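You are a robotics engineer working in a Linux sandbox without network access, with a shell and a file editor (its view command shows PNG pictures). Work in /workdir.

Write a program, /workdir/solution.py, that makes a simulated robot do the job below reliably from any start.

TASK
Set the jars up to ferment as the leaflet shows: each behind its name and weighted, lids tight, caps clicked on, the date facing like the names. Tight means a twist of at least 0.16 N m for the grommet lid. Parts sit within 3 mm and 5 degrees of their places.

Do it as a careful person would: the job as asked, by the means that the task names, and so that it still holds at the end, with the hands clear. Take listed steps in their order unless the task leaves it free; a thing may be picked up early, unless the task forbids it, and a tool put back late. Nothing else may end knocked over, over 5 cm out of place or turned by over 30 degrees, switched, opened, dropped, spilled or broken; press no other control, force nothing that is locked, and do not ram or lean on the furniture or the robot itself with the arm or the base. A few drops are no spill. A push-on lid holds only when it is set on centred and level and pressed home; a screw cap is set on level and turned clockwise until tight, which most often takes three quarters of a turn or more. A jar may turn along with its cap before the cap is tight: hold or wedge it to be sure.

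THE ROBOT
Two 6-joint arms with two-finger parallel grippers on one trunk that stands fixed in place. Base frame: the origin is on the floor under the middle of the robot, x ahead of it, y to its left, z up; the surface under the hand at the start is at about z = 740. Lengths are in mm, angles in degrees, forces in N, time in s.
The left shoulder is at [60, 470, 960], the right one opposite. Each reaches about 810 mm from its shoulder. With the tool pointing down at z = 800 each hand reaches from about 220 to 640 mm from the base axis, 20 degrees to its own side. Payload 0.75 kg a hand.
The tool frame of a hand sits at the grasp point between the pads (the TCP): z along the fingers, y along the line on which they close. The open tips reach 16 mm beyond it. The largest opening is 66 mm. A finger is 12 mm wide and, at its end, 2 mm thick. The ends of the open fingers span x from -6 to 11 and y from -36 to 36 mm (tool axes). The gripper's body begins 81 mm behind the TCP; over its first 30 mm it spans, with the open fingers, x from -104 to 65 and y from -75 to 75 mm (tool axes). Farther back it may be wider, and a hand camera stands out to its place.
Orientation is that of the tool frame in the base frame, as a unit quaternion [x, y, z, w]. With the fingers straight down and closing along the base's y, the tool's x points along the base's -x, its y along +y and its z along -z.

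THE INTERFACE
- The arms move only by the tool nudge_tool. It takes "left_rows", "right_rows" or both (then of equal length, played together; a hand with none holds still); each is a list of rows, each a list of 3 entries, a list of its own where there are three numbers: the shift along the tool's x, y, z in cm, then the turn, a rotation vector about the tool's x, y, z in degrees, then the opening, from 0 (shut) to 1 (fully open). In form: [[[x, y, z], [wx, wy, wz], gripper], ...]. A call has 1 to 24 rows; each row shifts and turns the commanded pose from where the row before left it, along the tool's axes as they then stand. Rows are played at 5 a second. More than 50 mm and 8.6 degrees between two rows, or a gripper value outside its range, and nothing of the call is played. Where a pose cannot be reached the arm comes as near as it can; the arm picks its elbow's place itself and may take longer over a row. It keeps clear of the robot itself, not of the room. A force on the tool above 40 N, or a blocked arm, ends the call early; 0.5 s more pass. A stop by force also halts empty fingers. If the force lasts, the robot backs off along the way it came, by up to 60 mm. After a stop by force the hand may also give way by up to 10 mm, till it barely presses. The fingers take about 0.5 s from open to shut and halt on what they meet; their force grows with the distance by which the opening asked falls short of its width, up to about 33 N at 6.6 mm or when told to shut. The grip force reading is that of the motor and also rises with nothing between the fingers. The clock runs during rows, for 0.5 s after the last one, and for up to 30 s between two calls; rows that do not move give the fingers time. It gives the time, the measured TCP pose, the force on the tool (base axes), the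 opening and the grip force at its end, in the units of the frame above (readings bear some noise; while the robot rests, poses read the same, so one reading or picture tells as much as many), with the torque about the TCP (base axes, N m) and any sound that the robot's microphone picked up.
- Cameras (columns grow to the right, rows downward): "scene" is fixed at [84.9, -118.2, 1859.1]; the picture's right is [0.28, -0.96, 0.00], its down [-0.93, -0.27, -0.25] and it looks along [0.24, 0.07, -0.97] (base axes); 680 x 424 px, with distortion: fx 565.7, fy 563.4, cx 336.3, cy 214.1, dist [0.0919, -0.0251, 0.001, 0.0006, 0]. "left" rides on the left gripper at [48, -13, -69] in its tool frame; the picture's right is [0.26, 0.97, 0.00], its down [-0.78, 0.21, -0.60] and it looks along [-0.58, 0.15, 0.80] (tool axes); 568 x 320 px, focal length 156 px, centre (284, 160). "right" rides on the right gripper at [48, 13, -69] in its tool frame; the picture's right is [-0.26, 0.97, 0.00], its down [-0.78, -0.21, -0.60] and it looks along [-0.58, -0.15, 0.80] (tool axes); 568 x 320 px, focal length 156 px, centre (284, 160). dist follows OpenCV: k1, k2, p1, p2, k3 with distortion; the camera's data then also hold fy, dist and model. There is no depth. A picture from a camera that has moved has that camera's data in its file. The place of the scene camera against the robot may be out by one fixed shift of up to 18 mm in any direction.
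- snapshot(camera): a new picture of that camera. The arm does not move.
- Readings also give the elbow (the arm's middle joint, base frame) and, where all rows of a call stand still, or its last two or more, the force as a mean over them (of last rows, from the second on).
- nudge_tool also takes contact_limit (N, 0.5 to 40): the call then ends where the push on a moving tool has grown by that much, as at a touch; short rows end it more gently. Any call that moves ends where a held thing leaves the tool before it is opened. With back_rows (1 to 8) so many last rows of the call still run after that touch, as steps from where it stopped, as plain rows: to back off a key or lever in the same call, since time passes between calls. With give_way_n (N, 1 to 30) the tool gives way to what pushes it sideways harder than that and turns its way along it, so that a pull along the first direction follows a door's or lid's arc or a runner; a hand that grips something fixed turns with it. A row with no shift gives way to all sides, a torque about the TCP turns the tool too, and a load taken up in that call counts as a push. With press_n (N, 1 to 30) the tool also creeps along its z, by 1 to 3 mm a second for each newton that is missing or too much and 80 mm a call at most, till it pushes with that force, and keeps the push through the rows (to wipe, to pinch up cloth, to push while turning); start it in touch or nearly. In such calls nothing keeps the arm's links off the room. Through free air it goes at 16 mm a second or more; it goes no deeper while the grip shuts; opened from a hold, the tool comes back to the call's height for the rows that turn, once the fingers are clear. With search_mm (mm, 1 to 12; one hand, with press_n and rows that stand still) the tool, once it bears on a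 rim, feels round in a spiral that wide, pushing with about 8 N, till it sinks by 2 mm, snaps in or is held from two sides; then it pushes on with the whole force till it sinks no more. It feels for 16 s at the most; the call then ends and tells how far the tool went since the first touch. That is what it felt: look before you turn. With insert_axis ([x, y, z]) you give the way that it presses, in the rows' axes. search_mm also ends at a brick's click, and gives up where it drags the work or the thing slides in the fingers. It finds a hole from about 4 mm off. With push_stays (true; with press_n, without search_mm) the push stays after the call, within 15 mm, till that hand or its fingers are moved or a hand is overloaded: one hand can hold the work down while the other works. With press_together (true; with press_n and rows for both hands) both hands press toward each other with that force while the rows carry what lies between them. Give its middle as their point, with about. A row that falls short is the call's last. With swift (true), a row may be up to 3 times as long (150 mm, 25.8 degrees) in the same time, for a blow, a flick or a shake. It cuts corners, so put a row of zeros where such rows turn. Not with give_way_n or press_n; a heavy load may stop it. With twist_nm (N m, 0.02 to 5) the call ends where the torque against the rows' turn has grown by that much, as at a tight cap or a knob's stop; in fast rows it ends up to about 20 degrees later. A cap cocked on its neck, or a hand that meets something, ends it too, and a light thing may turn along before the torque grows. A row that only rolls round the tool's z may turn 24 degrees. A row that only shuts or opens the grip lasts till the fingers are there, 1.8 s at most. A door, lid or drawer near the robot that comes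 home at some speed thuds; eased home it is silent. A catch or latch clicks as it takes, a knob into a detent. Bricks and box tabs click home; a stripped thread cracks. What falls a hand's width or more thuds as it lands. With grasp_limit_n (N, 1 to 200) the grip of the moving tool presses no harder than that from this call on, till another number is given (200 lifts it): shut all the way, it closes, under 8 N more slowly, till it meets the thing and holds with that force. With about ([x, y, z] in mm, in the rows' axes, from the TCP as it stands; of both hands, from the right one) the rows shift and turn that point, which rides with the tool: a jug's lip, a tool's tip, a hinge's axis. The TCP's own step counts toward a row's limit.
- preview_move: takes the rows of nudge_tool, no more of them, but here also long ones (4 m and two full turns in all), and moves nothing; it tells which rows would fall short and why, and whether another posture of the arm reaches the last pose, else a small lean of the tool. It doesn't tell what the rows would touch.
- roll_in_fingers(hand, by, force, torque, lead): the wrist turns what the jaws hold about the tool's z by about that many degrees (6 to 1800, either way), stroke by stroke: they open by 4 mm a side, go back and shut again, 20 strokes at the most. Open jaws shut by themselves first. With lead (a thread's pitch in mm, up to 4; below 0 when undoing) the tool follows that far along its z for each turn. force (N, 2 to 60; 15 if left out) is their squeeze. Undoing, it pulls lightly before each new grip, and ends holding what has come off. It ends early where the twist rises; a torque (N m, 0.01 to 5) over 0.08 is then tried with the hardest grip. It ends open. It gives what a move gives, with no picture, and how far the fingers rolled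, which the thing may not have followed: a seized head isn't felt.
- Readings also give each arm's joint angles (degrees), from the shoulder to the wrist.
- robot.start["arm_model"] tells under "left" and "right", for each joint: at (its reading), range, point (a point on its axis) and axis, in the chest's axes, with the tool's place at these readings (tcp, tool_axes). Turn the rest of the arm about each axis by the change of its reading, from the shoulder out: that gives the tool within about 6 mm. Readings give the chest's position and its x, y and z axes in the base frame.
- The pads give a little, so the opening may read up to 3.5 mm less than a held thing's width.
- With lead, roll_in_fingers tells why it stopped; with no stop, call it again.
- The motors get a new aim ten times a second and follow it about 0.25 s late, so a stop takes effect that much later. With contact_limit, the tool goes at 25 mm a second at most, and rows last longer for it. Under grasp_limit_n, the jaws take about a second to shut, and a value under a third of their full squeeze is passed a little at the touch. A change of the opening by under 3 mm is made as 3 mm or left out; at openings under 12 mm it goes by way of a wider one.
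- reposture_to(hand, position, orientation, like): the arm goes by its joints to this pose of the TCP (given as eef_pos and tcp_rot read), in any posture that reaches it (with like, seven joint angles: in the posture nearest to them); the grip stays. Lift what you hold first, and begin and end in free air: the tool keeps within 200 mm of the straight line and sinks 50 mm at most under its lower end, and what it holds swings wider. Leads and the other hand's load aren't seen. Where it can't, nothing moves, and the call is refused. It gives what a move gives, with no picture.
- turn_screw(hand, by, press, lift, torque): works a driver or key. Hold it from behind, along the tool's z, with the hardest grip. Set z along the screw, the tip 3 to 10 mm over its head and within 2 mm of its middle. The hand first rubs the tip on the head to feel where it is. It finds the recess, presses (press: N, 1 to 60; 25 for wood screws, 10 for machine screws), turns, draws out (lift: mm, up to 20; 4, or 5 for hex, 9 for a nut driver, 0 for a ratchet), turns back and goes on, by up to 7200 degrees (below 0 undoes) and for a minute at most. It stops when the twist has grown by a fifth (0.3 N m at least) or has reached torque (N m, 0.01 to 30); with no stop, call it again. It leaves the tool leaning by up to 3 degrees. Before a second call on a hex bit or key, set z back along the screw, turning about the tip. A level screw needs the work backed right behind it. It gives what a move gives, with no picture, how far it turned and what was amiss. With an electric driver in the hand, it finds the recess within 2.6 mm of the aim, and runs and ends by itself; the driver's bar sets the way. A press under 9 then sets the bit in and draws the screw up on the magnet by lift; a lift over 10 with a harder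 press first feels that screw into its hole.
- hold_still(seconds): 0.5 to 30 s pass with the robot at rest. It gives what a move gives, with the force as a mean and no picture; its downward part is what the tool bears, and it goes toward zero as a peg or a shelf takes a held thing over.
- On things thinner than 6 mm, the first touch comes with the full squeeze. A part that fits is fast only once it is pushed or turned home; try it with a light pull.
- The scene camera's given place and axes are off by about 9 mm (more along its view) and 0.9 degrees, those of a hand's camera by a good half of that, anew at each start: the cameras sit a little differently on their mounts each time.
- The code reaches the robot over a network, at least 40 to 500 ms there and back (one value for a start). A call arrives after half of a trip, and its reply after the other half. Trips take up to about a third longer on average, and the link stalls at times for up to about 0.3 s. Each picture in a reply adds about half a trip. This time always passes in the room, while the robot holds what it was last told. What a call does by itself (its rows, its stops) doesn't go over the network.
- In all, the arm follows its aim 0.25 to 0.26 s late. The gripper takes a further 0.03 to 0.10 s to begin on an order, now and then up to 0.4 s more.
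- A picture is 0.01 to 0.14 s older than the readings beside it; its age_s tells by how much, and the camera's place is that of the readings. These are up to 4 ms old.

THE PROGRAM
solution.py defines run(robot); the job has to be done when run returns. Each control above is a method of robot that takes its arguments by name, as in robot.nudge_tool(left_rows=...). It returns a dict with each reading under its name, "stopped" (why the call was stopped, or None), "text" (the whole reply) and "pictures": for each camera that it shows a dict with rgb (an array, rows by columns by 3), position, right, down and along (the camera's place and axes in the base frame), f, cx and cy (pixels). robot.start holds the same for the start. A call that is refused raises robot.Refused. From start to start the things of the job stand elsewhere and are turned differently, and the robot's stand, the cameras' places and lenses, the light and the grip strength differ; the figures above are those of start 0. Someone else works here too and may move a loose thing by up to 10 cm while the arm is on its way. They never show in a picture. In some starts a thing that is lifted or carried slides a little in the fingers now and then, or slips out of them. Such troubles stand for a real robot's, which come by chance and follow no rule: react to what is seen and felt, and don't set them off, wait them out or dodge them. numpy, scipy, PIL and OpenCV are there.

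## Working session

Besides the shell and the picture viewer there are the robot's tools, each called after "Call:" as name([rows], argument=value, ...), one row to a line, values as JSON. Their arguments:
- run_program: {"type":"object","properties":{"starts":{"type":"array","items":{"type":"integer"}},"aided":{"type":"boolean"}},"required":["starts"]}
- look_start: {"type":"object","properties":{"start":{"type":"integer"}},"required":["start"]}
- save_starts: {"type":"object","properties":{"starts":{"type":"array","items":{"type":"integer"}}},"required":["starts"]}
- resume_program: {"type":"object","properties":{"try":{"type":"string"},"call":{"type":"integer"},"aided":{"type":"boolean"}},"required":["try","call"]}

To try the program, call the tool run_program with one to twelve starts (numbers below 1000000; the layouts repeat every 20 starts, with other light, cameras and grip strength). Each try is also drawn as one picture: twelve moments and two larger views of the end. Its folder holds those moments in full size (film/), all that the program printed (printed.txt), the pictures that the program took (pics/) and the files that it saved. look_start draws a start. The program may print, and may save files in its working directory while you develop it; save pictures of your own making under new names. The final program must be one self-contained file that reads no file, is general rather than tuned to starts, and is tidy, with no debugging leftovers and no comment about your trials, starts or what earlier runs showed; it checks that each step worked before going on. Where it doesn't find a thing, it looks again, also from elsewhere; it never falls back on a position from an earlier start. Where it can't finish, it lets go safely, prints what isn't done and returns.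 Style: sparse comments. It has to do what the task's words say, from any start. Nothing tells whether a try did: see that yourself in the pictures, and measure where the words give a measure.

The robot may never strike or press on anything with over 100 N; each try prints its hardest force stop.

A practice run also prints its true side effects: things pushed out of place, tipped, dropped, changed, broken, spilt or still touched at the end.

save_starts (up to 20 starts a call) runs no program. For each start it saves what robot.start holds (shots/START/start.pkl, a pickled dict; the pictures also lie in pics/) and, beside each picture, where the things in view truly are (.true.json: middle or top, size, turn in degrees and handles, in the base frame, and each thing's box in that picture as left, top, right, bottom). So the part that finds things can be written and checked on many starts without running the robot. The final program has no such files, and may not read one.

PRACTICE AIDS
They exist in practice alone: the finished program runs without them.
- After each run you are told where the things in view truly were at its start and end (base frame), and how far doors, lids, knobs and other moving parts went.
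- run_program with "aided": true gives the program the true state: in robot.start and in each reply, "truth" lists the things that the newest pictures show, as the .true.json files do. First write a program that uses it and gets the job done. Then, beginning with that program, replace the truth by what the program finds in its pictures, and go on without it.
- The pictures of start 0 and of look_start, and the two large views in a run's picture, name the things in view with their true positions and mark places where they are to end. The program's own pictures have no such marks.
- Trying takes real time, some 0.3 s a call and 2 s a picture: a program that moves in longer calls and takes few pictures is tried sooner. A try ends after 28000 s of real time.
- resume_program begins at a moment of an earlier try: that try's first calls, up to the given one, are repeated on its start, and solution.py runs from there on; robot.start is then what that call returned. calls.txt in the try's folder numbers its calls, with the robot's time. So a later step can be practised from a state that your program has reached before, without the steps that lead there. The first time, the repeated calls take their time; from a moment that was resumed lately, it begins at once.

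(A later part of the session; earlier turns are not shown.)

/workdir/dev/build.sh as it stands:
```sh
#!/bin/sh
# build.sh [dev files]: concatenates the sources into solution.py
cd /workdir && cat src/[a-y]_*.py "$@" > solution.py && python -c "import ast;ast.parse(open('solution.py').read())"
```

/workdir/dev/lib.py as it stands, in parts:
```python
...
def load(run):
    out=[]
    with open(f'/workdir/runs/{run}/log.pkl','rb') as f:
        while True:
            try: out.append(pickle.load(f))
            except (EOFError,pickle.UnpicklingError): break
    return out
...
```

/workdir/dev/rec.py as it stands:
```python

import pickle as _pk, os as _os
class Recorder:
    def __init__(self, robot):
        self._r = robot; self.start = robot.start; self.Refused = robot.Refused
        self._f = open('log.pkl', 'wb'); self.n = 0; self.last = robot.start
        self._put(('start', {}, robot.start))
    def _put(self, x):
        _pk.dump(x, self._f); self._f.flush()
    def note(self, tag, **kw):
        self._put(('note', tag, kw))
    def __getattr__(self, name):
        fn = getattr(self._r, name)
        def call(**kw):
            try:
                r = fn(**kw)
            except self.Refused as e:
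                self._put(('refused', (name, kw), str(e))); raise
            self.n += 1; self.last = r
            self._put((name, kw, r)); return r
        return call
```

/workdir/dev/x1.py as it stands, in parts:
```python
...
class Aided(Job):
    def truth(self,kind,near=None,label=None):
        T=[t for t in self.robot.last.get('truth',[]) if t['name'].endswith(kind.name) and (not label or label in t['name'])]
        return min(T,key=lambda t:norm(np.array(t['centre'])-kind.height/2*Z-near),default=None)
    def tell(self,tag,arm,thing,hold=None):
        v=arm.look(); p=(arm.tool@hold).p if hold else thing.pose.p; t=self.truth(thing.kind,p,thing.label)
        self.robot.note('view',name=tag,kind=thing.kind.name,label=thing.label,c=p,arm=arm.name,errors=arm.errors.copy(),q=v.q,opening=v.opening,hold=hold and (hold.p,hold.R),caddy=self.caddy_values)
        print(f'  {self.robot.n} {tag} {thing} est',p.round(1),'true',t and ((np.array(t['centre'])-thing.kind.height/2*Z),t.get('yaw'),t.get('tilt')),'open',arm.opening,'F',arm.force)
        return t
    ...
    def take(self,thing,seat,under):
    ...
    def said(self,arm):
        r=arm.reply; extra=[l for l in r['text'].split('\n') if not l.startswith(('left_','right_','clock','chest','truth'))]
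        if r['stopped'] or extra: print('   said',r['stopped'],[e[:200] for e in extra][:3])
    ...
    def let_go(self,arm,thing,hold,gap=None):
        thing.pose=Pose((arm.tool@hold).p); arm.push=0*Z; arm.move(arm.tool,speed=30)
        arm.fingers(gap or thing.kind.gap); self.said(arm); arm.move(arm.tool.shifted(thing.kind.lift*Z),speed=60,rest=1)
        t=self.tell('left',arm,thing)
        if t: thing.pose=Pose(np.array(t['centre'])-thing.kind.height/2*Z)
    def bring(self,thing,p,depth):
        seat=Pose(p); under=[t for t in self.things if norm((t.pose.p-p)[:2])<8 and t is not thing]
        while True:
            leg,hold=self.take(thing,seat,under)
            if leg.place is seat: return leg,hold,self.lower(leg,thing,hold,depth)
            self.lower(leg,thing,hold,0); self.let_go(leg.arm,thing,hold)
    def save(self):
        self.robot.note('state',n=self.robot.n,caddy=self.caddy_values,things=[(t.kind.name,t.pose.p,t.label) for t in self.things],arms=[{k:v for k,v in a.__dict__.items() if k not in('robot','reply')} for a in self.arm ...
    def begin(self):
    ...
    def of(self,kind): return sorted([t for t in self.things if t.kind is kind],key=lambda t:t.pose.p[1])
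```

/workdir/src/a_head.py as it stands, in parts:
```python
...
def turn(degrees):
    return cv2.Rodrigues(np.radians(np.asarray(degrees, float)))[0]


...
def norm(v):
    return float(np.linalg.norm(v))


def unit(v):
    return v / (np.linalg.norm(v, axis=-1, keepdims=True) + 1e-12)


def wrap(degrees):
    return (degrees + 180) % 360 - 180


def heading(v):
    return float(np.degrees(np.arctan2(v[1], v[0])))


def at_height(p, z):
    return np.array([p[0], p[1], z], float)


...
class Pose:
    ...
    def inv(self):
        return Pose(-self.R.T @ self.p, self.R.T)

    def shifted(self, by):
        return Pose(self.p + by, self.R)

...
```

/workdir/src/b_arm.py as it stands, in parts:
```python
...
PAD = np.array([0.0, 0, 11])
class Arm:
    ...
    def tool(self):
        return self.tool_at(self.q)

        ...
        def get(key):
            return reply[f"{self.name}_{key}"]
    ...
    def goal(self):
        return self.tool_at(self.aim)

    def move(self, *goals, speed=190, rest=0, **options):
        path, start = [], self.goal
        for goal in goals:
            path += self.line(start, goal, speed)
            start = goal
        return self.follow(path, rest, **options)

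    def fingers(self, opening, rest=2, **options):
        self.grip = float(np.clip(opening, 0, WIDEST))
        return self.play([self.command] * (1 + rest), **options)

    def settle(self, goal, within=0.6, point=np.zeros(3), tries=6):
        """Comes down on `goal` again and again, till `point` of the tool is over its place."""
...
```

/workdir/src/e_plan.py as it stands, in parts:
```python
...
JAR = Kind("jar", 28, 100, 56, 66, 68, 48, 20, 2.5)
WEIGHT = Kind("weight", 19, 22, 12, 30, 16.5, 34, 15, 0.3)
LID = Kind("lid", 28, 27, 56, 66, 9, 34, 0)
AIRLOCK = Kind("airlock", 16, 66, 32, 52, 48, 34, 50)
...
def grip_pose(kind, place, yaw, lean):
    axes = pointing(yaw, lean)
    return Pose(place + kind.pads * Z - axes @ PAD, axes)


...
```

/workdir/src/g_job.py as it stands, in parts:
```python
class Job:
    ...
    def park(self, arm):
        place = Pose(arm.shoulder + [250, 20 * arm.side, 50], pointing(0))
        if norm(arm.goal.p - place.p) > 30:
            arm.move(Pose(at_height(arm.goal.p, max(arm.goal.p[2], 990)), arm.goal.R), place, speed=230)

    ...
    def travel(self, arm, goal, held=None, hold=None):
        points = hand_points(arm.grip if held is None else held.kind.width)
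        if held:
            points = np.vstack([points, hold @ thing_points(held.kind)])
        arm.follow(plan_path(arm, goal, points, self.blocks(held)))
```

View /workdir/runs/008_start0/film.png

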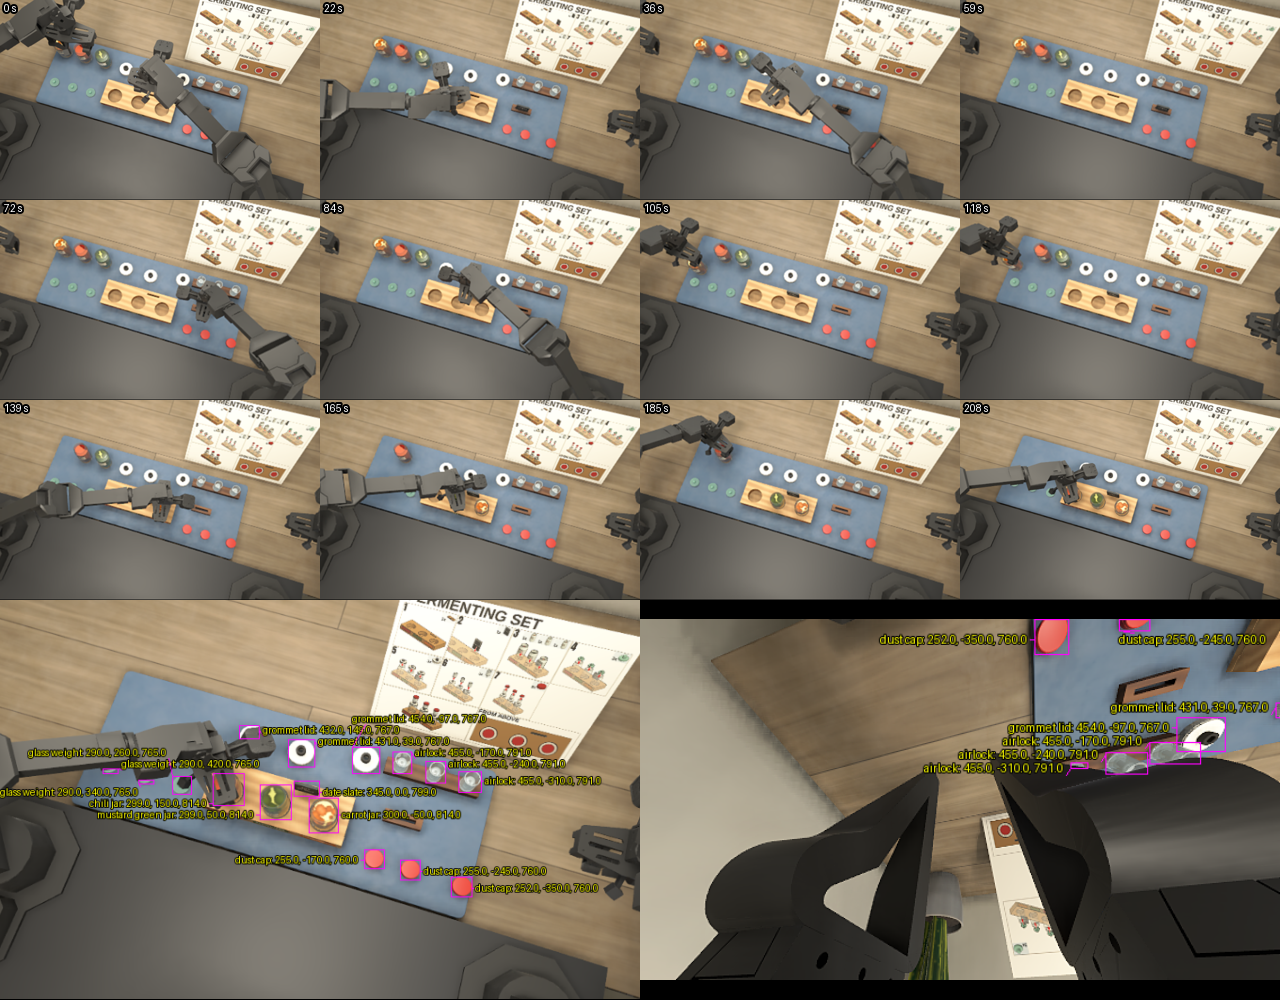

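```bash
cd /workdir
cat > dev/state.py <<'E'
import sys,pickle
sys.path.insert(0,'/workdir/dev')
from lib import load
S=[r for n,t,r in load(sys.argv[1]) if n=='note' and t=='state' and r['n']==int(sys.argv[2])][-1]
open('/workdir/dev/_state.py','w').write('\nSTATE=%r\n'%pickle.dumps(S))
E
sed -i "s/'clock','chest','truth'))\]/'clock','chest','truth','left joints','right joints'))]/" dev/x1.py
cat > dev/x1b.py <<'E'
def run(robot):
    np.set_printoptions(precision=1,suppress=True,linewidth=200)
    job=Aided(Recorder(robot)); job.begin(); J=job.of(JAR)
    for th,jar in zip(job.of(WEIGHT),J):
        leg,hold,seat=job.bring(th,jar.pose.p+76*Z,24); job.let_go(leg.arm,th,hold,20)
    job.save()
    for th,jar,push in zip(job.of(LID),J,((0,0,-3),(0,0,-15),(0,0,-25))):
        seat=Pose(jar.pose.p+88*Z); under=[t for t in job.things if norm((t.pose.p-seat.p)[:2])<8]
        leg,hold=job.take(th,seat,under); arm=leg.arm; out=heading(seat.p-arm.shoulder); leg.put_yaw=out+160
        s=Pose(seat.p,turn(leg.put_yaw*Z))@hold.inv()
        job.travel(arm,s.shifted(30*Z),th,hold); arm.move(s.shifted(16*Z),speed=60); print(arm.settle(s.shifted(16*Z),0.5,hold.p,5)); job.tell('over',arm,th,hold)
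        arm.move(s.shifted(2*Z),speed=20,rest=1); job.said(arm); job.tell('on',arm,th,hold)
        arm.push=np.array(push,float); arm.move(arm.goal,rest=2); job.said(arm)
        for stroke in range(3):
            for k in range(1,9):
                z=min(arm.tool.p[2],arm.goal.p[2]+1)
                arm.move(Pose(at_height(s.p,z-0.5),turn(-40*k*Z)@s.R)); job.said(arm)
                l=job.truth(LID,seat.p); j=job.truth(JAR,jar.pose.p)
                print(f'   {stroke} {40*k} lid',l['centre'],l['yaw'],l.get('tilt'),'jar',j['centre'],j['yaw'],'z',round((arm.tool@hold).p[2],1),'F',arm.force,'T',arm.torque[2],'lag',round(arm.command[5]-arm.q[5],2))
                if abs(arm.torque[2])>0.45: break
            job.tell('turned',arm,th,hold); arm.push=0*Z; arm.move(arm.tool,rest=1); arm.fingers(66)
            if k<8 or stroke==2: break
            s=Pose(at_height(s.p,arm.tool.p[2]),s.R); arm.move(*[Pose(s.p,turn(-40*k*Z)@s.R) for k in range(7,-1,-1)]); arm.settle(s,1,PAD,2); arm.fingers(0); arm.push=np.array(push,float)
        th.pose=Pose((arm.tool@hold).p); arm.move(arm.tool.shifted(34*Z)); job.tell('left',arm,th); job.save()
E
python dev/state.py 008_start0 141 && dev/build.sh dev/rec.py dev/_state.py dev/x1.py dev/x1b.py
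```

```text
(no output)
```

Call:
resume_program(try="008_start0", call=141, aided=true)

```text
start 0: the program ran to its end; ended at 648 s after 257 calls; force stops 0; side effects: none; picture: runs/009_start0/film.png
truly, at the start (base frame, mm): chili jar middle [435.0, 335.0, 804.0], turned -90.0 degrees; glass weight middle [290.0, 420.0, 765.0], turned -90.0 degrees; airlock middle [455.0, -170.0, 791.0], turned -90.0 degrees; mustard green jar middle [435.0, 245.0, 804.0], turned -90.0 degrees; glass weight middle [290.0, 340.0, 765.0], turned -90.0 degrees; airlock middle [455.0, -240.0, 791.0], turned -90.0 degrees; carrot jar middle [435.0, 425.0, 804.0], turned -90.0 degrees; glass weight middle [290.0, 260.0, 765.0], turned -90.0 degrees; airlock middle [455.0, -310.0, 791.0], turned -90.0 degrees; date slate middle [350.0, -205.0, 789.0], turned -90.0 degrees; grommet lid middle [432.0, 149.0, 767.0], turned -7.0 degrees; dust cap middle [255.0, -170.0, 760.0], turned -90.0 degrees; grommet lid middle [431.0, 39.0, 767.0], turned 125.0 degrees; dust cap middle [255.0, -245.0, 760.0], turned -90.0 degrees; grommet lid middle [454.0, -97.0, 767.0], turned -113.0 degrees; dust cap middle [252.0, -350.0, 760.0], turned 67.0 degrees
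truly, at the end (base frame, mm): chili jar middle [299.0, 150.0, 814.0], turned -153.0 degrees; airlock middle [455.0, -170.0, 791.0], turned -90.0 degrees; mustard green jar middle [299.0, 50.0, 814.0], turned -148.0 degrees; airlock middle [455.0, -240.0, 791.0], turned -90.0 degrees; carrot jar middle [300.0, -51.0, 814.0], turned 134.0 degrees; glass weight middle [301.0, -49.0, 851.0], turned 178.0 degrees; airlock middle [455.0, -310.0, 791.0], turned -90.0 degrees; date slate middle [345.0, 0.0, 799.0], turned -90.0 degrees; grommet lid middle [299.0, 150.0, 869.0], turned -126.0 degrees; dust cap middle [255.0, -170.0, 760.0], turned -90.0 degrees; grommet lid middle [299.0, 50.0, 866.0], turned 66.0 degrees; dust cap middle [255.0, -245.0, 760.0], turned -90.0 degrees; grommet lid middle [300.0, -51.0, 866.0], turned 142.0 degrees; dust cap middle [252.0, -350.0, 760.0], turned 67.0 degrees; jar caddy middle [308.0, 50.0, 772.0], turned -90.0 degrees; fermenting board middle [350.0, 50.0, 756.0], turned -90.0 degrees
[ 0.5  0.2 18.1] T 0.27 lag -1.35
   2 200 lid [301.0, 49.0, 866.0] 178.0 0 jar [301.0, 49.0, 814.0] -35.0 z 846.3 F [ 0.   1.1 17.5] T 0.32 lag -1.27
   2 240 lid [299.0, 50.0, 866.0] 145.0 0 jar [299.0, 50.0, 814.0] -68.0 z 839.9 F [ 1.  -3.5 17.5] T 0.28 lag -1.02
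   2 280 lid [300.0, 50.0, 866.0] 106.0 0 jar [300.0, 50.0, 814.0] -107.0 z 839.5 F [ 1.6 -2.4 22.4] T 0.37 lag -1.69
   2 320 lid [299.0, 50.0, 866.0] 66.0 0 jar [299.0, 50.0, 814.0] -148.0 z 839.7 F [ 0.3 -2.5 20.2] T 0.36 lag -1.58
  358 turned lid est [297.9  50.9 839.7] true (array([299. ,  50. , 852.5]), 66.0, 0) open 51.5 F [ 0.3 -2.5 20.2]
  362 left lid est [297.3  53.4 837.6] true (array([299. ,  50. , 852.5]), 66.0, 0) open 65.4 F [ 0.8  0.9 -2.4]
== state at 362 None
  365 hover lid est [432.  149.  753.5] true (array([432. , 149. , 753.5]), -7.0, 0) open 65.4 F [ 0.6 -0.2  0.5]
lid left lean 0 to [299. 150. 852.]
  371 around lid est [432.  149.  753.5] true (array([432. , 149. , 753.5]), -7.0, 0) open 65.4 F [ 0.8 -0.7  1.1]
  miss [ 0.8 -1.3 -0.1] open 54.7 33.2
  374 held lid est [429.5 150.5 785.3] true (array([429. , 151. , 786.5]), -7.0, 0) open 54.7 F [ 1.4 -0.1 -1.6]
[-0.3 -0.9 -1.5]
  383 over lid est [298.7 149.1 866.5] true (array([299. , 149. , 866.5]), 141.0, 0) open 54.7 F [-0.6  0.6  0.4]
  385 on lid est [301.4 147.9 862.2] true (array([301. , 148. , 863.5]), 141.0, 2) open 54.7 F [ 0.1  2.1 15.5]
   0 40 lid [298.0, 151.0, 872.0] 112.0 1 jar [299.0, 150.0, 814.0] -122.0 z 842.6 F [ 6.2 -3.  21.3] T 0.17 lag -0.96
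   0 80 lid [298.0, 151.0, 871.0] 72.0 0 jar [299.0, 150.0, 814.0] -122.0 z 841.8 F [ 4.9 -2.4 28.4] T 0.1 lag -1.08
   0 120 lid [299.0, 151.0, 870.0] 32.0 0 jar [299.0, 150.0, 814.0] -122.0 z 841.0 F [ 7.1 -6.7 29.3] T 0.12 lag -0.98
   0 160 lid [298.0, 151.0, 870.0] -7.0 1 jar [299.0, 151.0, 814.0] -122.0 z 840.6 F [ 6.2 -7.2 25.1] T 0.08 lag -1.18
   0 200 lid [298.0, 151.0, 870.0] -48.0 0 jar [299.0, 151.0, 814.0] -122.0 z 840.0 F [ 4.6 -6.7 26.6] T 0.07 lag -1.15
   0 240 lid [299.0, 151.0, 869.0] -87.0 0 jar [299.0, 151.0, 814.0] -122.0 z 838.0 F [ 1.7 -4.5 25.4] T 0.29 lag -1.72
   0 280 lid [298.0, 150.0, 869.0] -127.0 0 jar [298.0, 150.0, 814.0] -154.0 z 838.2 F [ 0.5 -3.1 33.3] T 0.62 lag -2.15
  394 turned lid est [295.3 150.1 838.2] true (array([298. , 150. , 855.5]), -127.0, 0) open 50.6 F [ 0.5 -3.1 33.3]
  398 left lid est [295.3 151.4 837.9] true (array([299. , 150. , 855.5]), -126.0, 0) open 65.9 F [ 0.  -0.1 -0.1]
== state at 398 None
```

```bash
cd /workdir && sed 's/array//g' runs/009_start0/printed.txt | cut -c1-150 | head -92 | grep -v -E "hover|around"; ls runs/009_start0/pics/*.png | tr '\n' ' ' | sed 's#runs/009_start0/pics/##g'
```

```text
weight left lean 0 to [300. -50. 840.]
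  miss [-1.5 -2.   0.3] open 12.5 32.7
  153 held weight est [288.9 258.5 788.8] true (([288., 258., 789.]), -90.0, 0) open 12.5 F [-0.1  0.5 -2.6]
  miss [ 0.3 -1.9  1.2]
  161 over weight est [300.3 -51.9 868.2] true (([300., -51., 868.]), -112.0, 1) open 12.5 F [ 0.2 -0.3  0.6]
  entry -11.5 [ 3.  -3.4  0.2]
  164 down weight est [298.7 -49.2 839.9] true (([299., -48., 840.]), -112.0, 0) open 12.5 F [0.9 0.7 3.8]
  168 left weight est [298.7 -49.2 839.9] true (([298., -48., 840.]), -114.0, 0) open 20.3 F [ 0.6  0.1 -0.9]
weight left lean 0 to [299.  50. 840.]
  miss [ 0.1 -0.4  0.3] open 12.5 33.0
  180 held weight est [290.2 339.3 789.4] true (([290., 339., 790.]), -90.0, 0) open 12.5 F [ 0.1  0.2 -1.4]
  miss [ 0.6  0.8 -0.9]
  188 over weight est [299.6  50.8 866.1] true (([300.,  51., 866.]), -121.0, 0) open 12.5 F [0.5 1.  1.6]
  entry -6.8 [ 0.5 -0.8  2. ]
  191 down weight est [299.2  50.1 839.8] true (([299.,  50., 840.]), -121.0, 0) open 12.5 F [-0.6  1.   5.8]
  195 left weight est [299.2  50.1 839.8] true (([299.,  51., 840.]), -121.0, 0) open 21.0 F [-0.2  1.  -2.2]
weight left lean 0 to [299. 150. 840.]
  miss [ 0.9 -0.2  0.3] open 12.5 33.1
  206 held weight est [293.6 419.  789.8] true (([292., 419., 790.]), -90.0, 0) open 12.5 F [-0.2 -0.4 -2.3]
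  miss [ 0.3 -0.1  0. ]
  214 over weight est [299.3 149.9 867. ] true (([299., 150., 867.]), -131.0, 0) open 12.5 F [0.5 0.2 0.4]
  entry -8.0 [ 0.7 -0.6  0.6]
  217 down weight est [299.  149.5 839.3] true (([299., 149., 840.]), -131.0, 0) open 12.5 F [-0.4  0.9  6.8]
  221 left weight est [299.  149.5 839.3] true (([298., 150., 840.]), -131.0, 0) open 20.3 F [ 0.1  0.  -1.8]
== state at 221 None
lid right lean 0 to [300. -50. 852.]
  miss [ 0.8 -0.1  1.1] open 54.1 33.3
  233 held lid est [452.9 -96.4 782.4] true (([453. , -96. , 782.5]), -113.0, 1) open 54.1 F [ 0.2  0.6 -1.8]
[ 0.9  1.4 -0.3]
  242 over lid est [300.9 -48.6 867.7] true (([301. , -48. , 867.5]), 19.0, 0) open 54.1 F [ 1.2 -0.2  2. ]
  244 on lid est [299.9 -50.2 858.3] true (([300. , -50. , 858.5]), 19.0, 1) open 54.1 F [ 1.1 -1.2 10.3]
   0 40 lid [300.0, -50.0, 871.0] -20.0 0 jar [300.0, -50.0, 814.0] -158.0 z 857.8 F [-2.8 -2.9  6. ] T 0.1 lag 1.04
   0 80 lid [300.0, -49.0, 871.0] -60.0 0 jar [300.0, -49.0, 814.0] -160.0 z 857.3 F [-1.7 -3.3  6.2] T 0.13 lag 0.92
   0 120 lid [300.0, -49.0, 871.0] -100.0 0 jar [300.0, -49.0, 814.0] -160.0 z 857.0 F [-0.5 -0.9  1.8] T 0.05 lag 0.76
   0 160 lid [300.0, -49.0, 870.0] -140.0 0 jar [300.0, -49.0, 814.0] -161.0 z 856.5 F [0.9 1.5 1.8] T 0.06 lag 1.04
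   0 200 lid [300.0, -49.0, 870.0] -180.0 0 jar [300.0, -49.0, 814.0] -162.0 z 856.1 F [1.8 4.  5.3] T 0.07 lag 0.83
   0 240 lid [300.0, -51.0, 869.0] 140.0 0 jar [300.0, -51.0, 814.0] -173.0 z 855.8 F [0.6 0.6 0. ] T 0.05 lag 0.67
   0 280 lid [300.0, -51.0, 869.0] 100.0 0 jar [300.0, -51.0, 814.0] -174.0 z 855.4 F [0.7 1.3 4.2] T 0.06 lag 1.14
   0 320 lid [300.0, -51.0, 869.0] 60.0 0 jar [300.0, -51.0, 814.0] -174.0 z 855.0 F [1.8 2.8 2.5] T 0.05 lag 0.66
  254 turned lid est [299.8 -51.4 855. ] true (([300. , -51. , 855.5]), 60.0, 0) open 53.9 F [1.8 2.8 2.5]
   1 40 lid [299.0, -50.0, 868.0] 21.0 0 jar [300.0, -51.0, 814.0] -174.0 z 853.6 F [-1.2 -3.1  4.2] T 0.06 lag 0.76
   1 80 lid [299.0, -50.0, 868.0] -19.0 0 jar [300.0, -51.0, 814.0] -174.0 z 853.3 F [-0.9 -3.4  4.1] T 0.1 lag 0.52
   1 120 lid [299.0, -50.0, 867.0] -60.0 0 jar [299.0, -50.0, 814.0] -176.0 z 852.6 F [-1.8 -2.8  1.4] T 0.06 lag 0.51
   1 160 lid [299.0, -50.0, 867.0] -99.0 0 jar [300.0, -50.0, 814.0] -179.0 z 852.1 F [ 0.6 -0.1  4.9] T 0.08 lag 0.83
   1 200 lid [300.0, -50.0, 866.0] -139.0 0 jar [300.0, -50.0, 814.0] 180.0 z 851.8 F [0.  0.4 2.5] T 0.04 lag 0.69
   1 240 lid [299.0, -50.0, 866.0] -179.0 0 jar [299.0, -51.0, 814.0] 163.0 z 851.5 F [0.3 1.9 4.6] T 0.11 lag 0.8
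   1 280 lid [300.0, -51.0, 866.0] 141.0 0 jar [300.0, -51.0, 814.0] 127.0 z 851.6 F [1.9 1.2 3.8] T 0.14 lag 0.93
   1 320 lid [299.0, -51.0, 866.0] 101.0 1 jar [300.0, -51.0, 814.0] 87.0 z 851.5 F [ 0.9 -0.4  1. ] T 0.1 lag 0.72
  271 turned lid est [298.9 -51.7 851.5] true (([299. , -51. , 852.5]), 101.0, 1) open 53.8 F [ 0.9 -0.4  1. ]
   2 40 lid [299.0, -50.0, 866.0] 62.0 0 jar [299.0, -50.0, 814.0] 49.0 z 850.4 F [-0.1 -1.9  3.6] T 0.17 lag 0.8
   2 80 lid [299.0, -50.0, 866.0] 21.0 1 jar [299.0, -50.0, 814.0] 9.0 z 850.4 F [-0.8 -3.6  3. ] T 0.14 lag 0.76
   2 120 lid [300.0, -49.0, 866.0] -19.0 0 jar [300.0, -49.0, 814.0] -31.0 z 850.4 F [-1.7 -1.5  1.3] T 0.1 lag 0.89
   2 160 lid [299.0, -49.0, 866.0] -58.0 0 jar [299.0, -49.0, 814.0] -69.0 z 850.3 F [-1.4 -2.2  7.8] T 0.16 lag 0.96
   2 200 lid [299.0, -50.0, 866.0] -99.0 0 jar [299.0, -50.0, 814.0] -106.0 z 850.3 F [0.8 0.9 3.8] T 0.12 lag 0.85
   2 240 lid [299.0, -50.0, 866.0] -139.0 0 jar [299.0, -50.0, 814.0] -147.0 z 850.3 F [0.7 1.2 2.5] T 0.1 lag 0.41
   2 280 lid [300.0, -51.0, 866.0] -178.0 0 jar [300.0, -51.0, 814.0] 174.0 z 850.3 F [-0.7 -0.5  3.1] T 0.11 lag 0.88
   2 320 lid [300.0, -51.0, 866.0] 142.0 0 jar [300.0, -51.0, 814.0] 134.0 z 850.4 F [0.5 0.1 2.3] T 0.1 lag 0.84
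  287 turned lid est [299.7 -52.  850.4] true (([300. , -51. , 852.5]), 141.0, 0) open 54.7 F [0.5 0.1 2.3]
  291 left lid est [298.9 -52.9 850.7] true (([300. , -51. , 852.5]), 142.0, 0) open 65.8 F [ 0.7 -0.5 -2.5]
== state at 291 None
lid left lean 0 to [299.  50. 852.]
  miss [ 0.   0.8 -0.2] open 53.6 32.6
  304 held lid est [430.8  39.  781.2] true (([431. ,  39. , 781.5]), 125.0, 1) open 53.6 F [-0.7  0.7 -1.8]
[ 0.4 -0.1 -0.1]
  312 over lid est [299.4  49.9 867.9] true (([300. ,  51. , 868.5]), -71.0, 0) open 53.6 F [1.3 0.1 1.6]
  314 on lid est [298.5  49.6 857.8] true (([299. ,  50. , 858.5]), -70.0, 0) open 53.4 F [-0.5  0.2 11.6]
   0 40 lid [299.0, 50.0, 871.0] -110.0 0 jar [299.0, 50.0, 814.0] -104.0 z 857.3 F [-1.6  2.  19.5] T 0.11 lag -1.28
   0 80 lid [299.0, 50.0, 871.0] -150.0 0 jar [299.0, 50.0, 814.0] -104.0 z 856.6 F [-1.7  3.7 19.6] T 0.1 lag -1.05
   0 120 lid [299.0, 50.0, 870.0] 170.0 0 jar [299.0, 50.0, 814.0] -104.0 z 856.2 F [-2.4  5.2 20.2] T 0.12 lag -0.88
   0 160 lid [299.0, 50.0, 870.0] 131.0 0 jar [299.0, 50.0, 814.0] -104.0 z 855.4 F [-0.9  1.4 18.2] T 0.08 lag -1.21
   0 200 lid [299.0, 50.0, 870.0] 91.0 0 jar [299.0, 50.0, 814.0] -104.0 z 854.9 F [-2.4  4.8 21.4] T 0.09 lag -0.93
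   0 240 lid [299.0, 50.0, 869.0] 51.0 0 jar [299.0, 50.0, 814.0] -105.0 z 854.4 F [ 2.9 -1.9 20.3] T 0.13 lag -1.06
   0 280 lid [299.0, 51.0, 869.0] 11.0 1 jar [299.0, 50.0, 814.0] -105.0 z 854.3 F [ 3.4 -5.2 14.7] T 0.11 lag -1.04
   0 320 lid [299.0, 51.0, 869.0] -29.0 1 jar [299.0, 50.0, 814.0] -105.0 z 853.9 F [ 2.8 -3.7 11.5] T 0.06 lag -0.88
  324 turned lid est [298.8  50.9 853.9] true (([299. ,  51. , 855.5]), -29.0, 1) open 53.4 F [ 2.8 -3.7 11.5]
   1 40 lid [299.0, 50.0, 868.0] -69.0 0 jar [299.0, 50.0, 814.0] -105.0 z 854.0 F [-0.3  1.1 17.5] T 0.07 lag -1.0
   1 80 lid [299.0, 50.0, 867.0] -109.0 0 jar [299.0, 50.0, 814.0] -105.0 z 853.2 F [-0.5  3.5 18.3] T 0.09 lag -1.11
   1 120 lid [299.0, 50.0, 867.0] -150.0 0 jar [299.0, 50.0, 814.0] -105.0 z 852.6 F [-0.8  3.  18.4] T 0.12 lag -0.97
   1 160 lid [299.0, 49.0, 866.0] 170.0 0 jar [299.0, 49.0, 814.0] -106.0 z 851.9 F [-0.4  2.  19.5] T 0.08 lag -1.23
   1 200 lid [300.0, 49.0, 866.0] 130.0 0 jar [299.0, 49.0, 814.0] -106.0 z 851.4 F [-1.2  4.2 21.2] T 0.15 lag -1.13
   1 240 lid [300.0, 49.0, 866.0] 91.0 0 jar [300.0, 49.0, 814.0] -124.0 z 850.8 F [ 2.3 -2.5 18.8] T 0.31 lag -1.7
   1 280 lid [299.0, 49.0, 866.0] 51.0 0 jar [299.0, 49.0, 814.0] -163.0 z 850.6 F [ 2.7 -2.3 12.8] T 0.34 lag -1.83
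170_left.png 172_left.png 180_left.png 183_left.png 192_left.png 195_left.png 200_left.png 202_left.png 210_left.png 213_left.png 222_left.png 225_left.png 229_left.png 232_left.png 238_left.png 241_left.png 250_left.png 253_left.png 258_left.png 261_right.png 267_right.png 271_right.png 281_right.png 283_right.png 294_right.png 312_right.png 330_right.png 334_right.png 337_left.png 345_left.png 348_left.png 356_left.png 359_left.png 369_left.png 388_left.png 406_left.png 410_left.png 413_left.png 419_left.png 423_left.png 432_left.png 434_left.png 444_left.png 448_left.png 
```

```bash
cd /workdir
cat > dev/x1c.py <<'E'
def run(robot):
    np.set_printoptions(precision=1,suppress=True,linewidth=200)
    job=Aided(Recorder(robot)); job.begin(); J=job.of(JAR); robot=job.robot
    L=job.of(LID)
    for th,jar,z in zip(L,J,(852,852,855)): th.pose=Pose(at_height(jar.pose.p,z))
    for th,jar,arm,plan in ((L[2],J[2],job.left,((0,0),(4,3),(4,3),(4,3),(4,3),(4,3),(4,3),(4,3),(4,3))),(L[0],J[0],job.right,((0,0),(0,6),(3,2),(4,3),(5,4)))):
        job.park(job.arms[arm is job.left]); arm.grip=66
        out=heading(th.pose.p-arm.shoulder); g=grip_pose(LID,th.pose.p,out+160,0)
        job.travel(arm,g.shifted(34*Z)); job.tell('hover',arm,th); arm.move(g,speed=60); arm.settle(g,1,PAD,3); arm.fingers(0,3)
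        pivot=jar.pose.p+13*Z; inward=unit(at_height(arm.shoulder-pivot,0)); a=0
        for tilt,side in plan:
            def at(a):
                R=turn(tilt*np.cross(Z,inward)); return Pose(pivot+R@(g.p-pivot),R@turn(-a*Z)@g.R)
            arm.push=side*inward-8*Z; arm.move(at(a),speed=15,rest=1)
            for k in range(3):
                a+=12 if arm is job.left else 18; arm.move(at(a),rest=1); job.said(arm)
                l=job.truth(LID,th.pose.p); j=job.truth(JAR,jar.pose.p)
                print(f'   {tilt} {side} {a} lid',l['centre'][2],'rel',wrap(l['yaw']-j['yaw']),'jar',j['centre'],j['yaw'],j['tilt'],'z',round(arm.tool.p[2]-g.p[2],1),'F',arm.force,'T',arm.torque[2])
                if abs(arm.torque[2])>0.42: break
            if abs(arm.torque[2])>0.42: break
        job.tell('wedged',arm,th); arm.push=0*Z; arm.move(Pose(g.p,turn(-(a-2)*Z)@g.R),speed=15,rest=1); arm.fingers(66); arm.move(arm.goal.shifted(34*Z)); job.tell('left',arm,th)
    job.save()
    for th,lid in zip(job.of(AIRLOCK)[::-1],L[::-1]):
        seat=Pose(lid.pose.p+4*Z); under=[t for t in job.things if norm((t.pose.p-seat.p)[:2])<8]
        leg,hold=job.take(th,seat,under); arm=leg.arm
        s=Pose(seat.p,turn(leg.put_yaw*Z))@hold.inv()
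        job.travel(arm,s.shifted(34*Z),th,hold); arm.move(s.shifted(27*Z),speed=60); print(arm.settle(s.shifted(27*Z),0.5,hold.p,5)); job.tell('over',arm,th,hold)
        def say(tag):
            job.said(arm); t=job.truth(AIRLOCK,seat.p); print('   ',tag,'est',(arm.tool@hold).p,'true',np.array(t['centre'])-33*Z,t['tilt'],'F',arm.force,'open',arm.opening)
        for z in (20,14,8,2,-4,-10,-16,-22):
            arm.move(s.shifted(z*Z),speed=20,rest=2); say(z)
        job.tell('in',arm,th,hold); job.let_go(arm,th,hold)
    job.save()
E
python dev/state.py 009_start0 398 && dev/build.sh dev/rec.py dev/_state.py dev/x1.py dev/x1c.py; tail -3 runs/009_start0/calls.txt | cut -c1-150
```

```text
396 647.4 s nudge_tool
397 648.3 s nudge_tool
398 648.4 s snapshot
```

Call:
resume_program(try="009_start0", call=398, aided=true)

```text
start 0: the program ran to its end; ended at 910 s after 184 calls; force stops 0; side effects: fs lock1 is still touched; picture: runs/010_start0/film.png
truly, at the start (base frame, mm): chili jar middle [435.0, 335.0, 804.0], turned -90.0 degrees; glass weight middle [290.0, 420.0, 765.0], turned -90.0 degrees; airlock middle [455.0, -170.0, 791.0], turned -90.0 degrees; mustard green jar middle [435.0, 245.0, 804.0], turned -90.0 degrees; glass weight middle [290.0, 340.0, 765.0], turned -90.0 degrees; airlock middle [455.0, -240.0, 791.0], turned -90.0 degrees; carrot jar middle [435.0, 425.0, 804.0], turned -90.0 degrees; glass weight middle [290.0, 260.0, 765.0], turned -90.0 degrees; airlock middle [455.0, -310.0, 791.0], turned -90.0 degrees; date slate middle [350.0, -205.0, 789.0], turned -90.0 degrees; grommet lid middle [432.0, 149.0, 767.0], turned -7.0 degrees; dust cap middle [255.0, -170.0, 760.0], turned -90.0 degrees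; grommet lid middle [431.0, 39.0, 767.0], turned 125.0 degrees; dust cap middle [255.0, -245.0, 760.0], turned -90.0 degrees; grommet lid middle [454.0, -97.0, 767.0], turned -113.0 degrees; dust cap middle [252.0, -350.0, 760.0], turned 67.0 degrees
truly, at the end (base frame, mm): chili jar middle [297.0, 151.0, 814.0], turned 175.0 degrees; airlock middle [347.0, 102.0, 823.0], turned -76.0 degrees; mustard green jar middle [296.0, 51.0, 814.0], turned -147.0 degrees; airlock middle [207.0, 75.0, 773.0], turned -124.0 degrees; carrot jar middle [298.0, -50.0, 814.0], turned -120.0 degrees; glass weight middle [296.0, -49.0, 851.0], turned -76.0 degrees; airlock middle [291.0, -6.0, 806.0], turned 94.0 degrees; date slate middle [342.0, 1.0, 799.0], turned -89.0 degrees; grommet lid middle [297.0, 151.0, 866.0], turned -88.0 degrees; dust cap middle [255.0, -170.0, 760.0], turned -90.0 degrees; grommet lid middle [296.0, 51.0, 866.0], turned 67.0 degrees; dust cap middle [255.0, -245.0, 760.0], turned -90.0 degrees; grommet lid middle [298.0, -50.0, 866.0], turned -123.0 degrees; jar caddy middle [305.0, 51.0, 772.0], turned -89.0 degrees; fermenting board middle [350.0, 50.0, 756.0], turned -90.0 degrees; fermenting set leaflet middle [652.0, -288.0, 873.0], turned -90.0 degrees
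t [312.2  43.3 888.8] true (array([313.,  44., 888.]), -57.0, 5) open 30.7 F [ 5.6 -9.7  7.9]
    20 est [312.1  46.4 886.8] true [313.  47. 886.] 6 F [ 7.5 -9.7 13.2] open 30.7
    14 est [311.6  47.3 883.3] true [312.  48. 882.] 6 F [  6.7 -10.   13.7] open 30.7
    8 est [312.2  49.4 881.2] true [313.  50. 880.] 6 F [  6.5 -11.6  14.9] open 30.7
    2 est [310.7  48.5 873.9] true [312.  49. 873.] 6 F [  6.  -10.7  15.2] open 30.7
    -4 est [307.6  47.6 867.1] true [309.  49. 868.] 6 F [ 7.5 -6.1 18.1] open 30.7
    -10 est [308.6  48.6 866.6] true [309.  49. 867.] 7 F [ 8.  -5.5 25.2] open 30.9
    -16 est [308.5  50.  865.7] true [309.  49. 867.] 6 F [  4.3 -12.1  26.8] open 30.9
    -22 est [308.9  53.5 863.3] true [309.  51. 867.] 5 F [ 7.1 -7.  29.1] open 31.0
  544 in airlock est [308.9  53.5 863.3] true (array([309.,  51., 867.]), -56.0, 4) open 31.0 F [ 7.1 -7.  29.1]
  548 left airlock est [308.9  53.5 863.3] true (array([283.,  60., 864.]), -92.0, 78) open 52.0 F [  3.7 -11.7  -5.9]
  550 hover airlock est [ 455. -310.  758.] true (array([ 455., -310.,  758.]), -90.0, 0) open 52.0 F [0.4 0.2 1.8]
airlock right lean 0 to [300. -50. 856.]
  558 around airlock est [ 455. -310.  758.] true (array([ 455., -310.,  758.]), -90.0, 0) open 52.0 F [1.7 1.4 0.5]
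  miss [-0.7 -1.  -1.1] open 30.2 32.9
  561 held airlock est [ 458.1 -307.8  791.4] true (array([ 458., -308.,  792.]), -90.0, 0) open 30.2 F [ 0.4  0.9 -1.7]
[ 0.7 -0.3 -1.4]
  569 over airlock est [300.7 -50.3 881.6] true (array([301., -50., 881.]), -82.0, 0) open 30.2 F [0.3 0.6 0.5]
    20 est [300.5 -50.5 879.9] true [300. -50. 879.] 0 F [ 0.9  0.3 10.2] open 30.2
    14 est [301.7 -48.2 880. ] true [301. -49. 879.] 1 F [ 0.2 -0.8 14.3] open 30.2
    8 est [302.9 -45.7 880.2] true [302. -47. 880.] 1 F [-0.5 -1.4 17.6] open 30.2
    2 est [303.5 -44.5 880.1] true [302. -47. 880.] 1 F [-0.3 -1.3 22.1] open 30.2
    -4 est [305.8 -40.9 878.8] true [303. -45. 879.] 8 F [ 1.4  0.5 24.3] open 30.1
    -10 est [308.  -37.4 877.5] true [305. -43. 879.] 13 F [ 2.5  2.4 26.4] open 30.1
    -16 est [309.4 -34.7 876.3] true [305. -42. 879.] 16 F [ 1.9  3.  27.3] open 30.1
    -22 est [311.  -31.9 874.5] true [306. -40. 878.] 21 F [ 3.3  4.8 29.2] open 30.1
  578 in airlock est [311.  -31.9 874.5] true (array([306., -40., 878.]), -74.0, 21) open 30.1 F [ 3.3  4.8 29.2]
  582 left airlock est [311.  -31.9 874.5] true (array([291.,  -6., 773.]), 94.0, 90) open 51.8 F [-0.3 -1.4 -1.7]
== state at 582 None
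```

```bash
cd /workdir; sed 's/array//g' runs/010_start0/printed.txt | cut -c1-150 | head -64; ls runs/010_start0/pics/*.png | tr '\n' ' ' | sed 's#runs/010_start0/pics/##g'
```

```text
  402 hover lid est [299. 150. 855.] true (([299. , 150. , 855.5]), -126.0, 0) open 65.9 F [1.1 0.  1.5]
   0 0 12 lid 869.0 rel 15.0 jar [299.0, 150.0, 814.0] -153.0 0 z -0.2 F [ 1.1 -1.1 10.9] T 0.08
   0 0 24 lid 869.0 rel 2.0 jar [299.0, 150.0, 814.0] -153.0 0 z -0.4 F [ 0.7  0.2 12. ] T 0.09
   0 0 36 lid 869.0 rel -8.0 jar [299.0, 150.0, 814.0] -154.0 0 z -0.5 F [ 0.1  0.1 12. ] T 0.1
   4 3 48 lid 870.0 rel -21.0 jar [298.0, 152.0, 816.0] -153.0 4 z 1.2 F [ 5.6 -7.   6.9] T 0.11
   4 3 60 lid 870.0 rel -33.0 jar [298.0, 152.0, 816.0] -153.0 4 z 0.7 F [ 4.9 -5.9  3.5] T 0.06
   4 3 72 lid 870.0 rel -45.0 jar [298.0, 152.0, 816.0] -153.0 4 z 0.5 F [ 5.9 -5.3  5.5] T 0.09
   4 3 84 lid 870.0 rel -57.0 jar [298.0, 152.0, 816.0] -153.0 4 z 0.4 F [ 4.  -5.5  2.4] T 0.08
   4 3 96 lid 870.0 rel -69.0 jar [298.0, 152.0, 816.0] -153.0 4 z 0.4 F [ 3.6 -4.5  2.6] T 0.05
   4 3 108 lid 869.0 rel -81.0 jar [298.0, 152.0, 816.0] -153.0 4 z 0.3 F [ 4.8 -5.5  5.4] T 0.11
   4 3 120 lid 869.0 rel -93.0 jar [297.0, 152.0, 816.0] -153.0 4 z 0.2 F [ 4.  -3.2  5.8] T 0.09
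   4 3 132 lid 869.0 rel -105.0 jar [297.0, 152.0, 816.0] -153.0 5 z 0.0 F [ 3.3 -2.7  6.1] T 0.09
   4 3 144 lid 869.0 rel -117.0 jar [297.0, 153.0, 816.0] -153.0 5 z -0.0 F [ 3.8 -2.4  5.9] T 0.08
   4 3 156 lid 869.0 rel -128.0 jar [297.0, 153.0, 816.0] -154.0 5 z -0.2 F [ 4.1 -3.   6.4] T 0.13
   4 3 168 lid 869.0 rel -140.0 jar [297.0, 153.0, 816.0] -154.0 5 z -0.2 F [ 3.4 -2.5  6.3] T 0.07
   4 3 180 lid 869.0 rel -151.0 jar [297.0, 153.0, 816.0] -155.0 5 z -0.3 F [ 3.9 -3.1  6.6] T 0.06
   4 3 192 lid 869.0 rel -163.0 jar [297.0, 153.0, 816.0] -155.0 6 z -0.5 F [ 3.4 -1.8  6.1] T 0.08
   4 3 204 lid 869.0 rel -175.0 jar [298.0, 153.0, 816.0] -155.0 6 z -0.6 F [ 6.1 -2.9  3.5] T 0.13
   4 3 216 lid 869.0 rel 174.0 jar [298.0, 153.0, 816.0] -155.0 6 z -0.6 F [ 6.2 -2.1  0.1] T 0.17
   4 3 228 lid 868.0 rel 162.0 jar [297.0, 154.0, 816.0] -155.0 5 z -0.8 F [ 6.7 -3.3  1. ] T 0.08
   4 3 240 lid 868.0 rel 151.0 jar [296.0, 154.0, 816.0] -156.0 5 z -1.0 F [ 5.5 -4.2  1.4] T 0.11
   4 3 252 lid 868.0 rel 139.0 jar [295.0, 154.0, 816.0] -156.0 5 z -1.0 F [ 5.2 -4.   0.8] T 0.1
   4 3 264 lid 868.0 rel 127.0 jar [295.0, 154.0, 816.0] -156.0 4 z -1.3 F [ 4.9 -6.1  0.3] T 0.08
   4 3 276 lid 868.0 rel 115.0 jar [294.0, 154.0, 816.0] -156.0 4 z -1.4 F [ 4.8 -6.1 -0.8] T 0.12
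   4 3 288 lid 868.0 rel 109.0 jar [294.0, 153.0, 816.0] -162.0 4 z -1.4 F [ 4.  -5.3  2.9] T 0.16
   4 3 300 lid 868.0 rel 103.0 jar [293.0, 153.0, 816.0] -168.0 5 z -1.7 F [ 3.5 -5.7  3.2] T 0.18
   4 3 312 lid 868.0 rel 97.0 jar [293.0, 153.0, 816.0] -174.0 5 z -1.6 F [ 3.8 -6.2  5.5] T 0.23
   4 3 324 lid 868.0 rel 96.0 jar [293.0, 153.0, 816.0] 175.0 6 z -1.2 F [ 3.8 -4.6  5.7] T 0.26
  443 wedged lid est [299. 150. 855.] true (([289. , 157. , 854.5]), -89.0, 6) open 53.8 F [ 3.8 -4.6  5.7]
  447 left lid est [299. 150. 855.] true (([297. , 151. , 852.5]), -87.0, 0) open 65.8 F [ 0.1  0.3 -1.1]
  452 hover lid est [300. -50. 852.] true (([299. , -50. , 852.5]), 142.0, 0) open 65.8 F [0.  0.2 0.1]
   0 0 18 lid 866.0 rel 7.0 jar [299.0, -50.0, 814.0] 118.0 0 z -0.6 F [ 1.1  0.7 10.5] T 0.19
   0 0 36 lid 866.0 rel 5.0 jar [298.0, -50.0, 814.0] 102.0 0 z -0.9 F [ 0.6  0.2 12.6] T 0.24
   0 0 54 lid 866.0 rel 5.0 jar [298.0, -50.0, 814.0] 85.0 0 z -1.0 F [ 0.1  0.  12.4] T 0.21
   0 6 72 lid 866.0 rel -3.0 jar [299.0, -50.0, 814.0] 75.0 0 z -0.9 F [5.3 8.3 9.2] T 0.32
   0 6 90 lid 866.0 rel -3.0 jar [299.0, -50.0, 814.0] 57.0 0 z -0.9 F [6.1 9.  7.4] T 0.32
   0 6 108 lid 866.0 rel -3.0 jar [299.0, -50.0, 814.0] 39.0 0 z -0.7 F [ 6.7  9.9 10.2] T 0.32
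   3 2 126 lid 867.0 rel -3.0 jar [298.0, -51.0, 816.0] 21.0 4 z 0.4 F [2.7 5.1 6. ] T 0.26
   3 2 144 lid 867.0 rel -3.0 jar [298.0, -51.0, 816.0] 3.0 4 z 0.4 F [3.  4.7 7. ] T 0.26
   3 2 162 lid 867.0 rel -3.0 jar [298.0, -51.0, 816.0] -15.0 4 z 0.3 F [4.  5.3 8.9] T 0.26
   4 3 180 lid 868.0 rel -3.0 jar [297.0, -52.0, 816.0] -33.0 5 z 0.7 F [3.2 6.1 6.7] T 0.3
   4 3 198 lid 868.0 rel -4.0 jar [297.0, -52.0, 816.0] -50.0 6 z 0.9 F [3.7 6.  5.2] T 0.27
   4 3 216 lid 868.0 rel -3.0 jar [296.0, -52.0, 816.0] -68.0 6 z 0.8 F [3.1 7.7 3.2] T 0.32
   5 4 234 lid 868.0 rel -3.0 jar [296.0, -52.0, 816.0] -86.0 6 z 0.8 F [ 4.8 10.5  4.9] T 0.36
   5 4 252 lid 868.0 rel -3.0 jar [296.0, -52.0, 816.0] -103.0 6 z 0.8 F [ 5.6 10.9  4.9] T 0.33
   5 4 270 lid 868.0 rel -3.0 jar [297.0, -53.0, 816.0] -121.0 5 z 1.0 F [ 6.7 10.2  5.6] T 0.28
  476 wedged lid est [300. -50. 852.] true (([294. , -57. , 854.5]), -124.0, 5) open 53.1 F [ 6.7 10.2  5.6]
  480 left lid est [300. -50. 852.] true (([298. , -50. , 852.5]), -123.0, 0) open 65.9 F [ 1.  -0.6 -0.9]
== state at 480 None
  483 hover airlock est [ 455. -170.  758.] true (([ 455., -170.,  758.]), -90.0, 0) open 52.0 F [0.5 0.7 1.7]
airlock right lean 25 to [299. 150. 859.]
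  490 around airlock est [ 455. -170.  758.] true (([ 455., -170.,  758.]), -90.0, 0) open 52.0 F [0.4 0.2 1.8]
  miss [ 0.  -0.5 -0.1] open 30.6 33.1
  493 held airlock est [ 453.6 -170.3  789.8] true (([ 454., -169.,  790.]), -90.0, 1) open 30.6 F [-0.4 -0.4 -2.2]
[ 58.1 -37.4  -9.8]
  501 over airlock est [357.1 112.6 876.2] true (([358., 113., 875.]), -79.0, 0) open 30.6 F [9.6 1.  2.4]
   said None ['right hand out of reach, approached as far as the arm can: row 1 (row 1: the arm would meet the other arm; short by 22.0 mm and 2.0 deg
    20 est [357.  112.6 876.2] true [358. 113. 875.] 0 F [9.5 1.  2.7] open 30.6
    14 est [356.8 112.8 874. ] true [357. 113. 873.] 0 F [ 8.6 -0.9  3.9] open 30.6
    8 est [356.6 113.  873.8] true [357. 114. 873.] 0 F [ 4.8 -9.4  2.1] open 30.6
    2 est [357.5 116.2 870.3] true [358. 116. 869.] 0 F [ 8.6 -0.5  4.8] open 30.6
    -4 est [350.2 117.  856.6] true [351. 118. 855.] 1 F [ 6.8 -1.4  0.6] open 30.6
   said None ['right hand out of reach, approached as far as the arm can: row 2 (row 2: the arm would meet the other arm; short by 6.0 mm and 0.0 degr
    -10 est [345.3 115.1 848.5] true [346. 117. 847.] 1 F [ 3.3 -7.5  0.2] open 30.6
449_left.png 453_left.png 496_left.png 500_left.png 505_right.png 530_right.png 534_right.png 537_right.png 545_right.png 548_right.png 556_right.png 565_right.png 569_right.png 571_right.png 580_right.png 583_right.png 591_right.png 600_right.png 604_right.png 606_right.png 615_right.png 618_right.png 626_right.png 635_right.png 639_right.png 
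```

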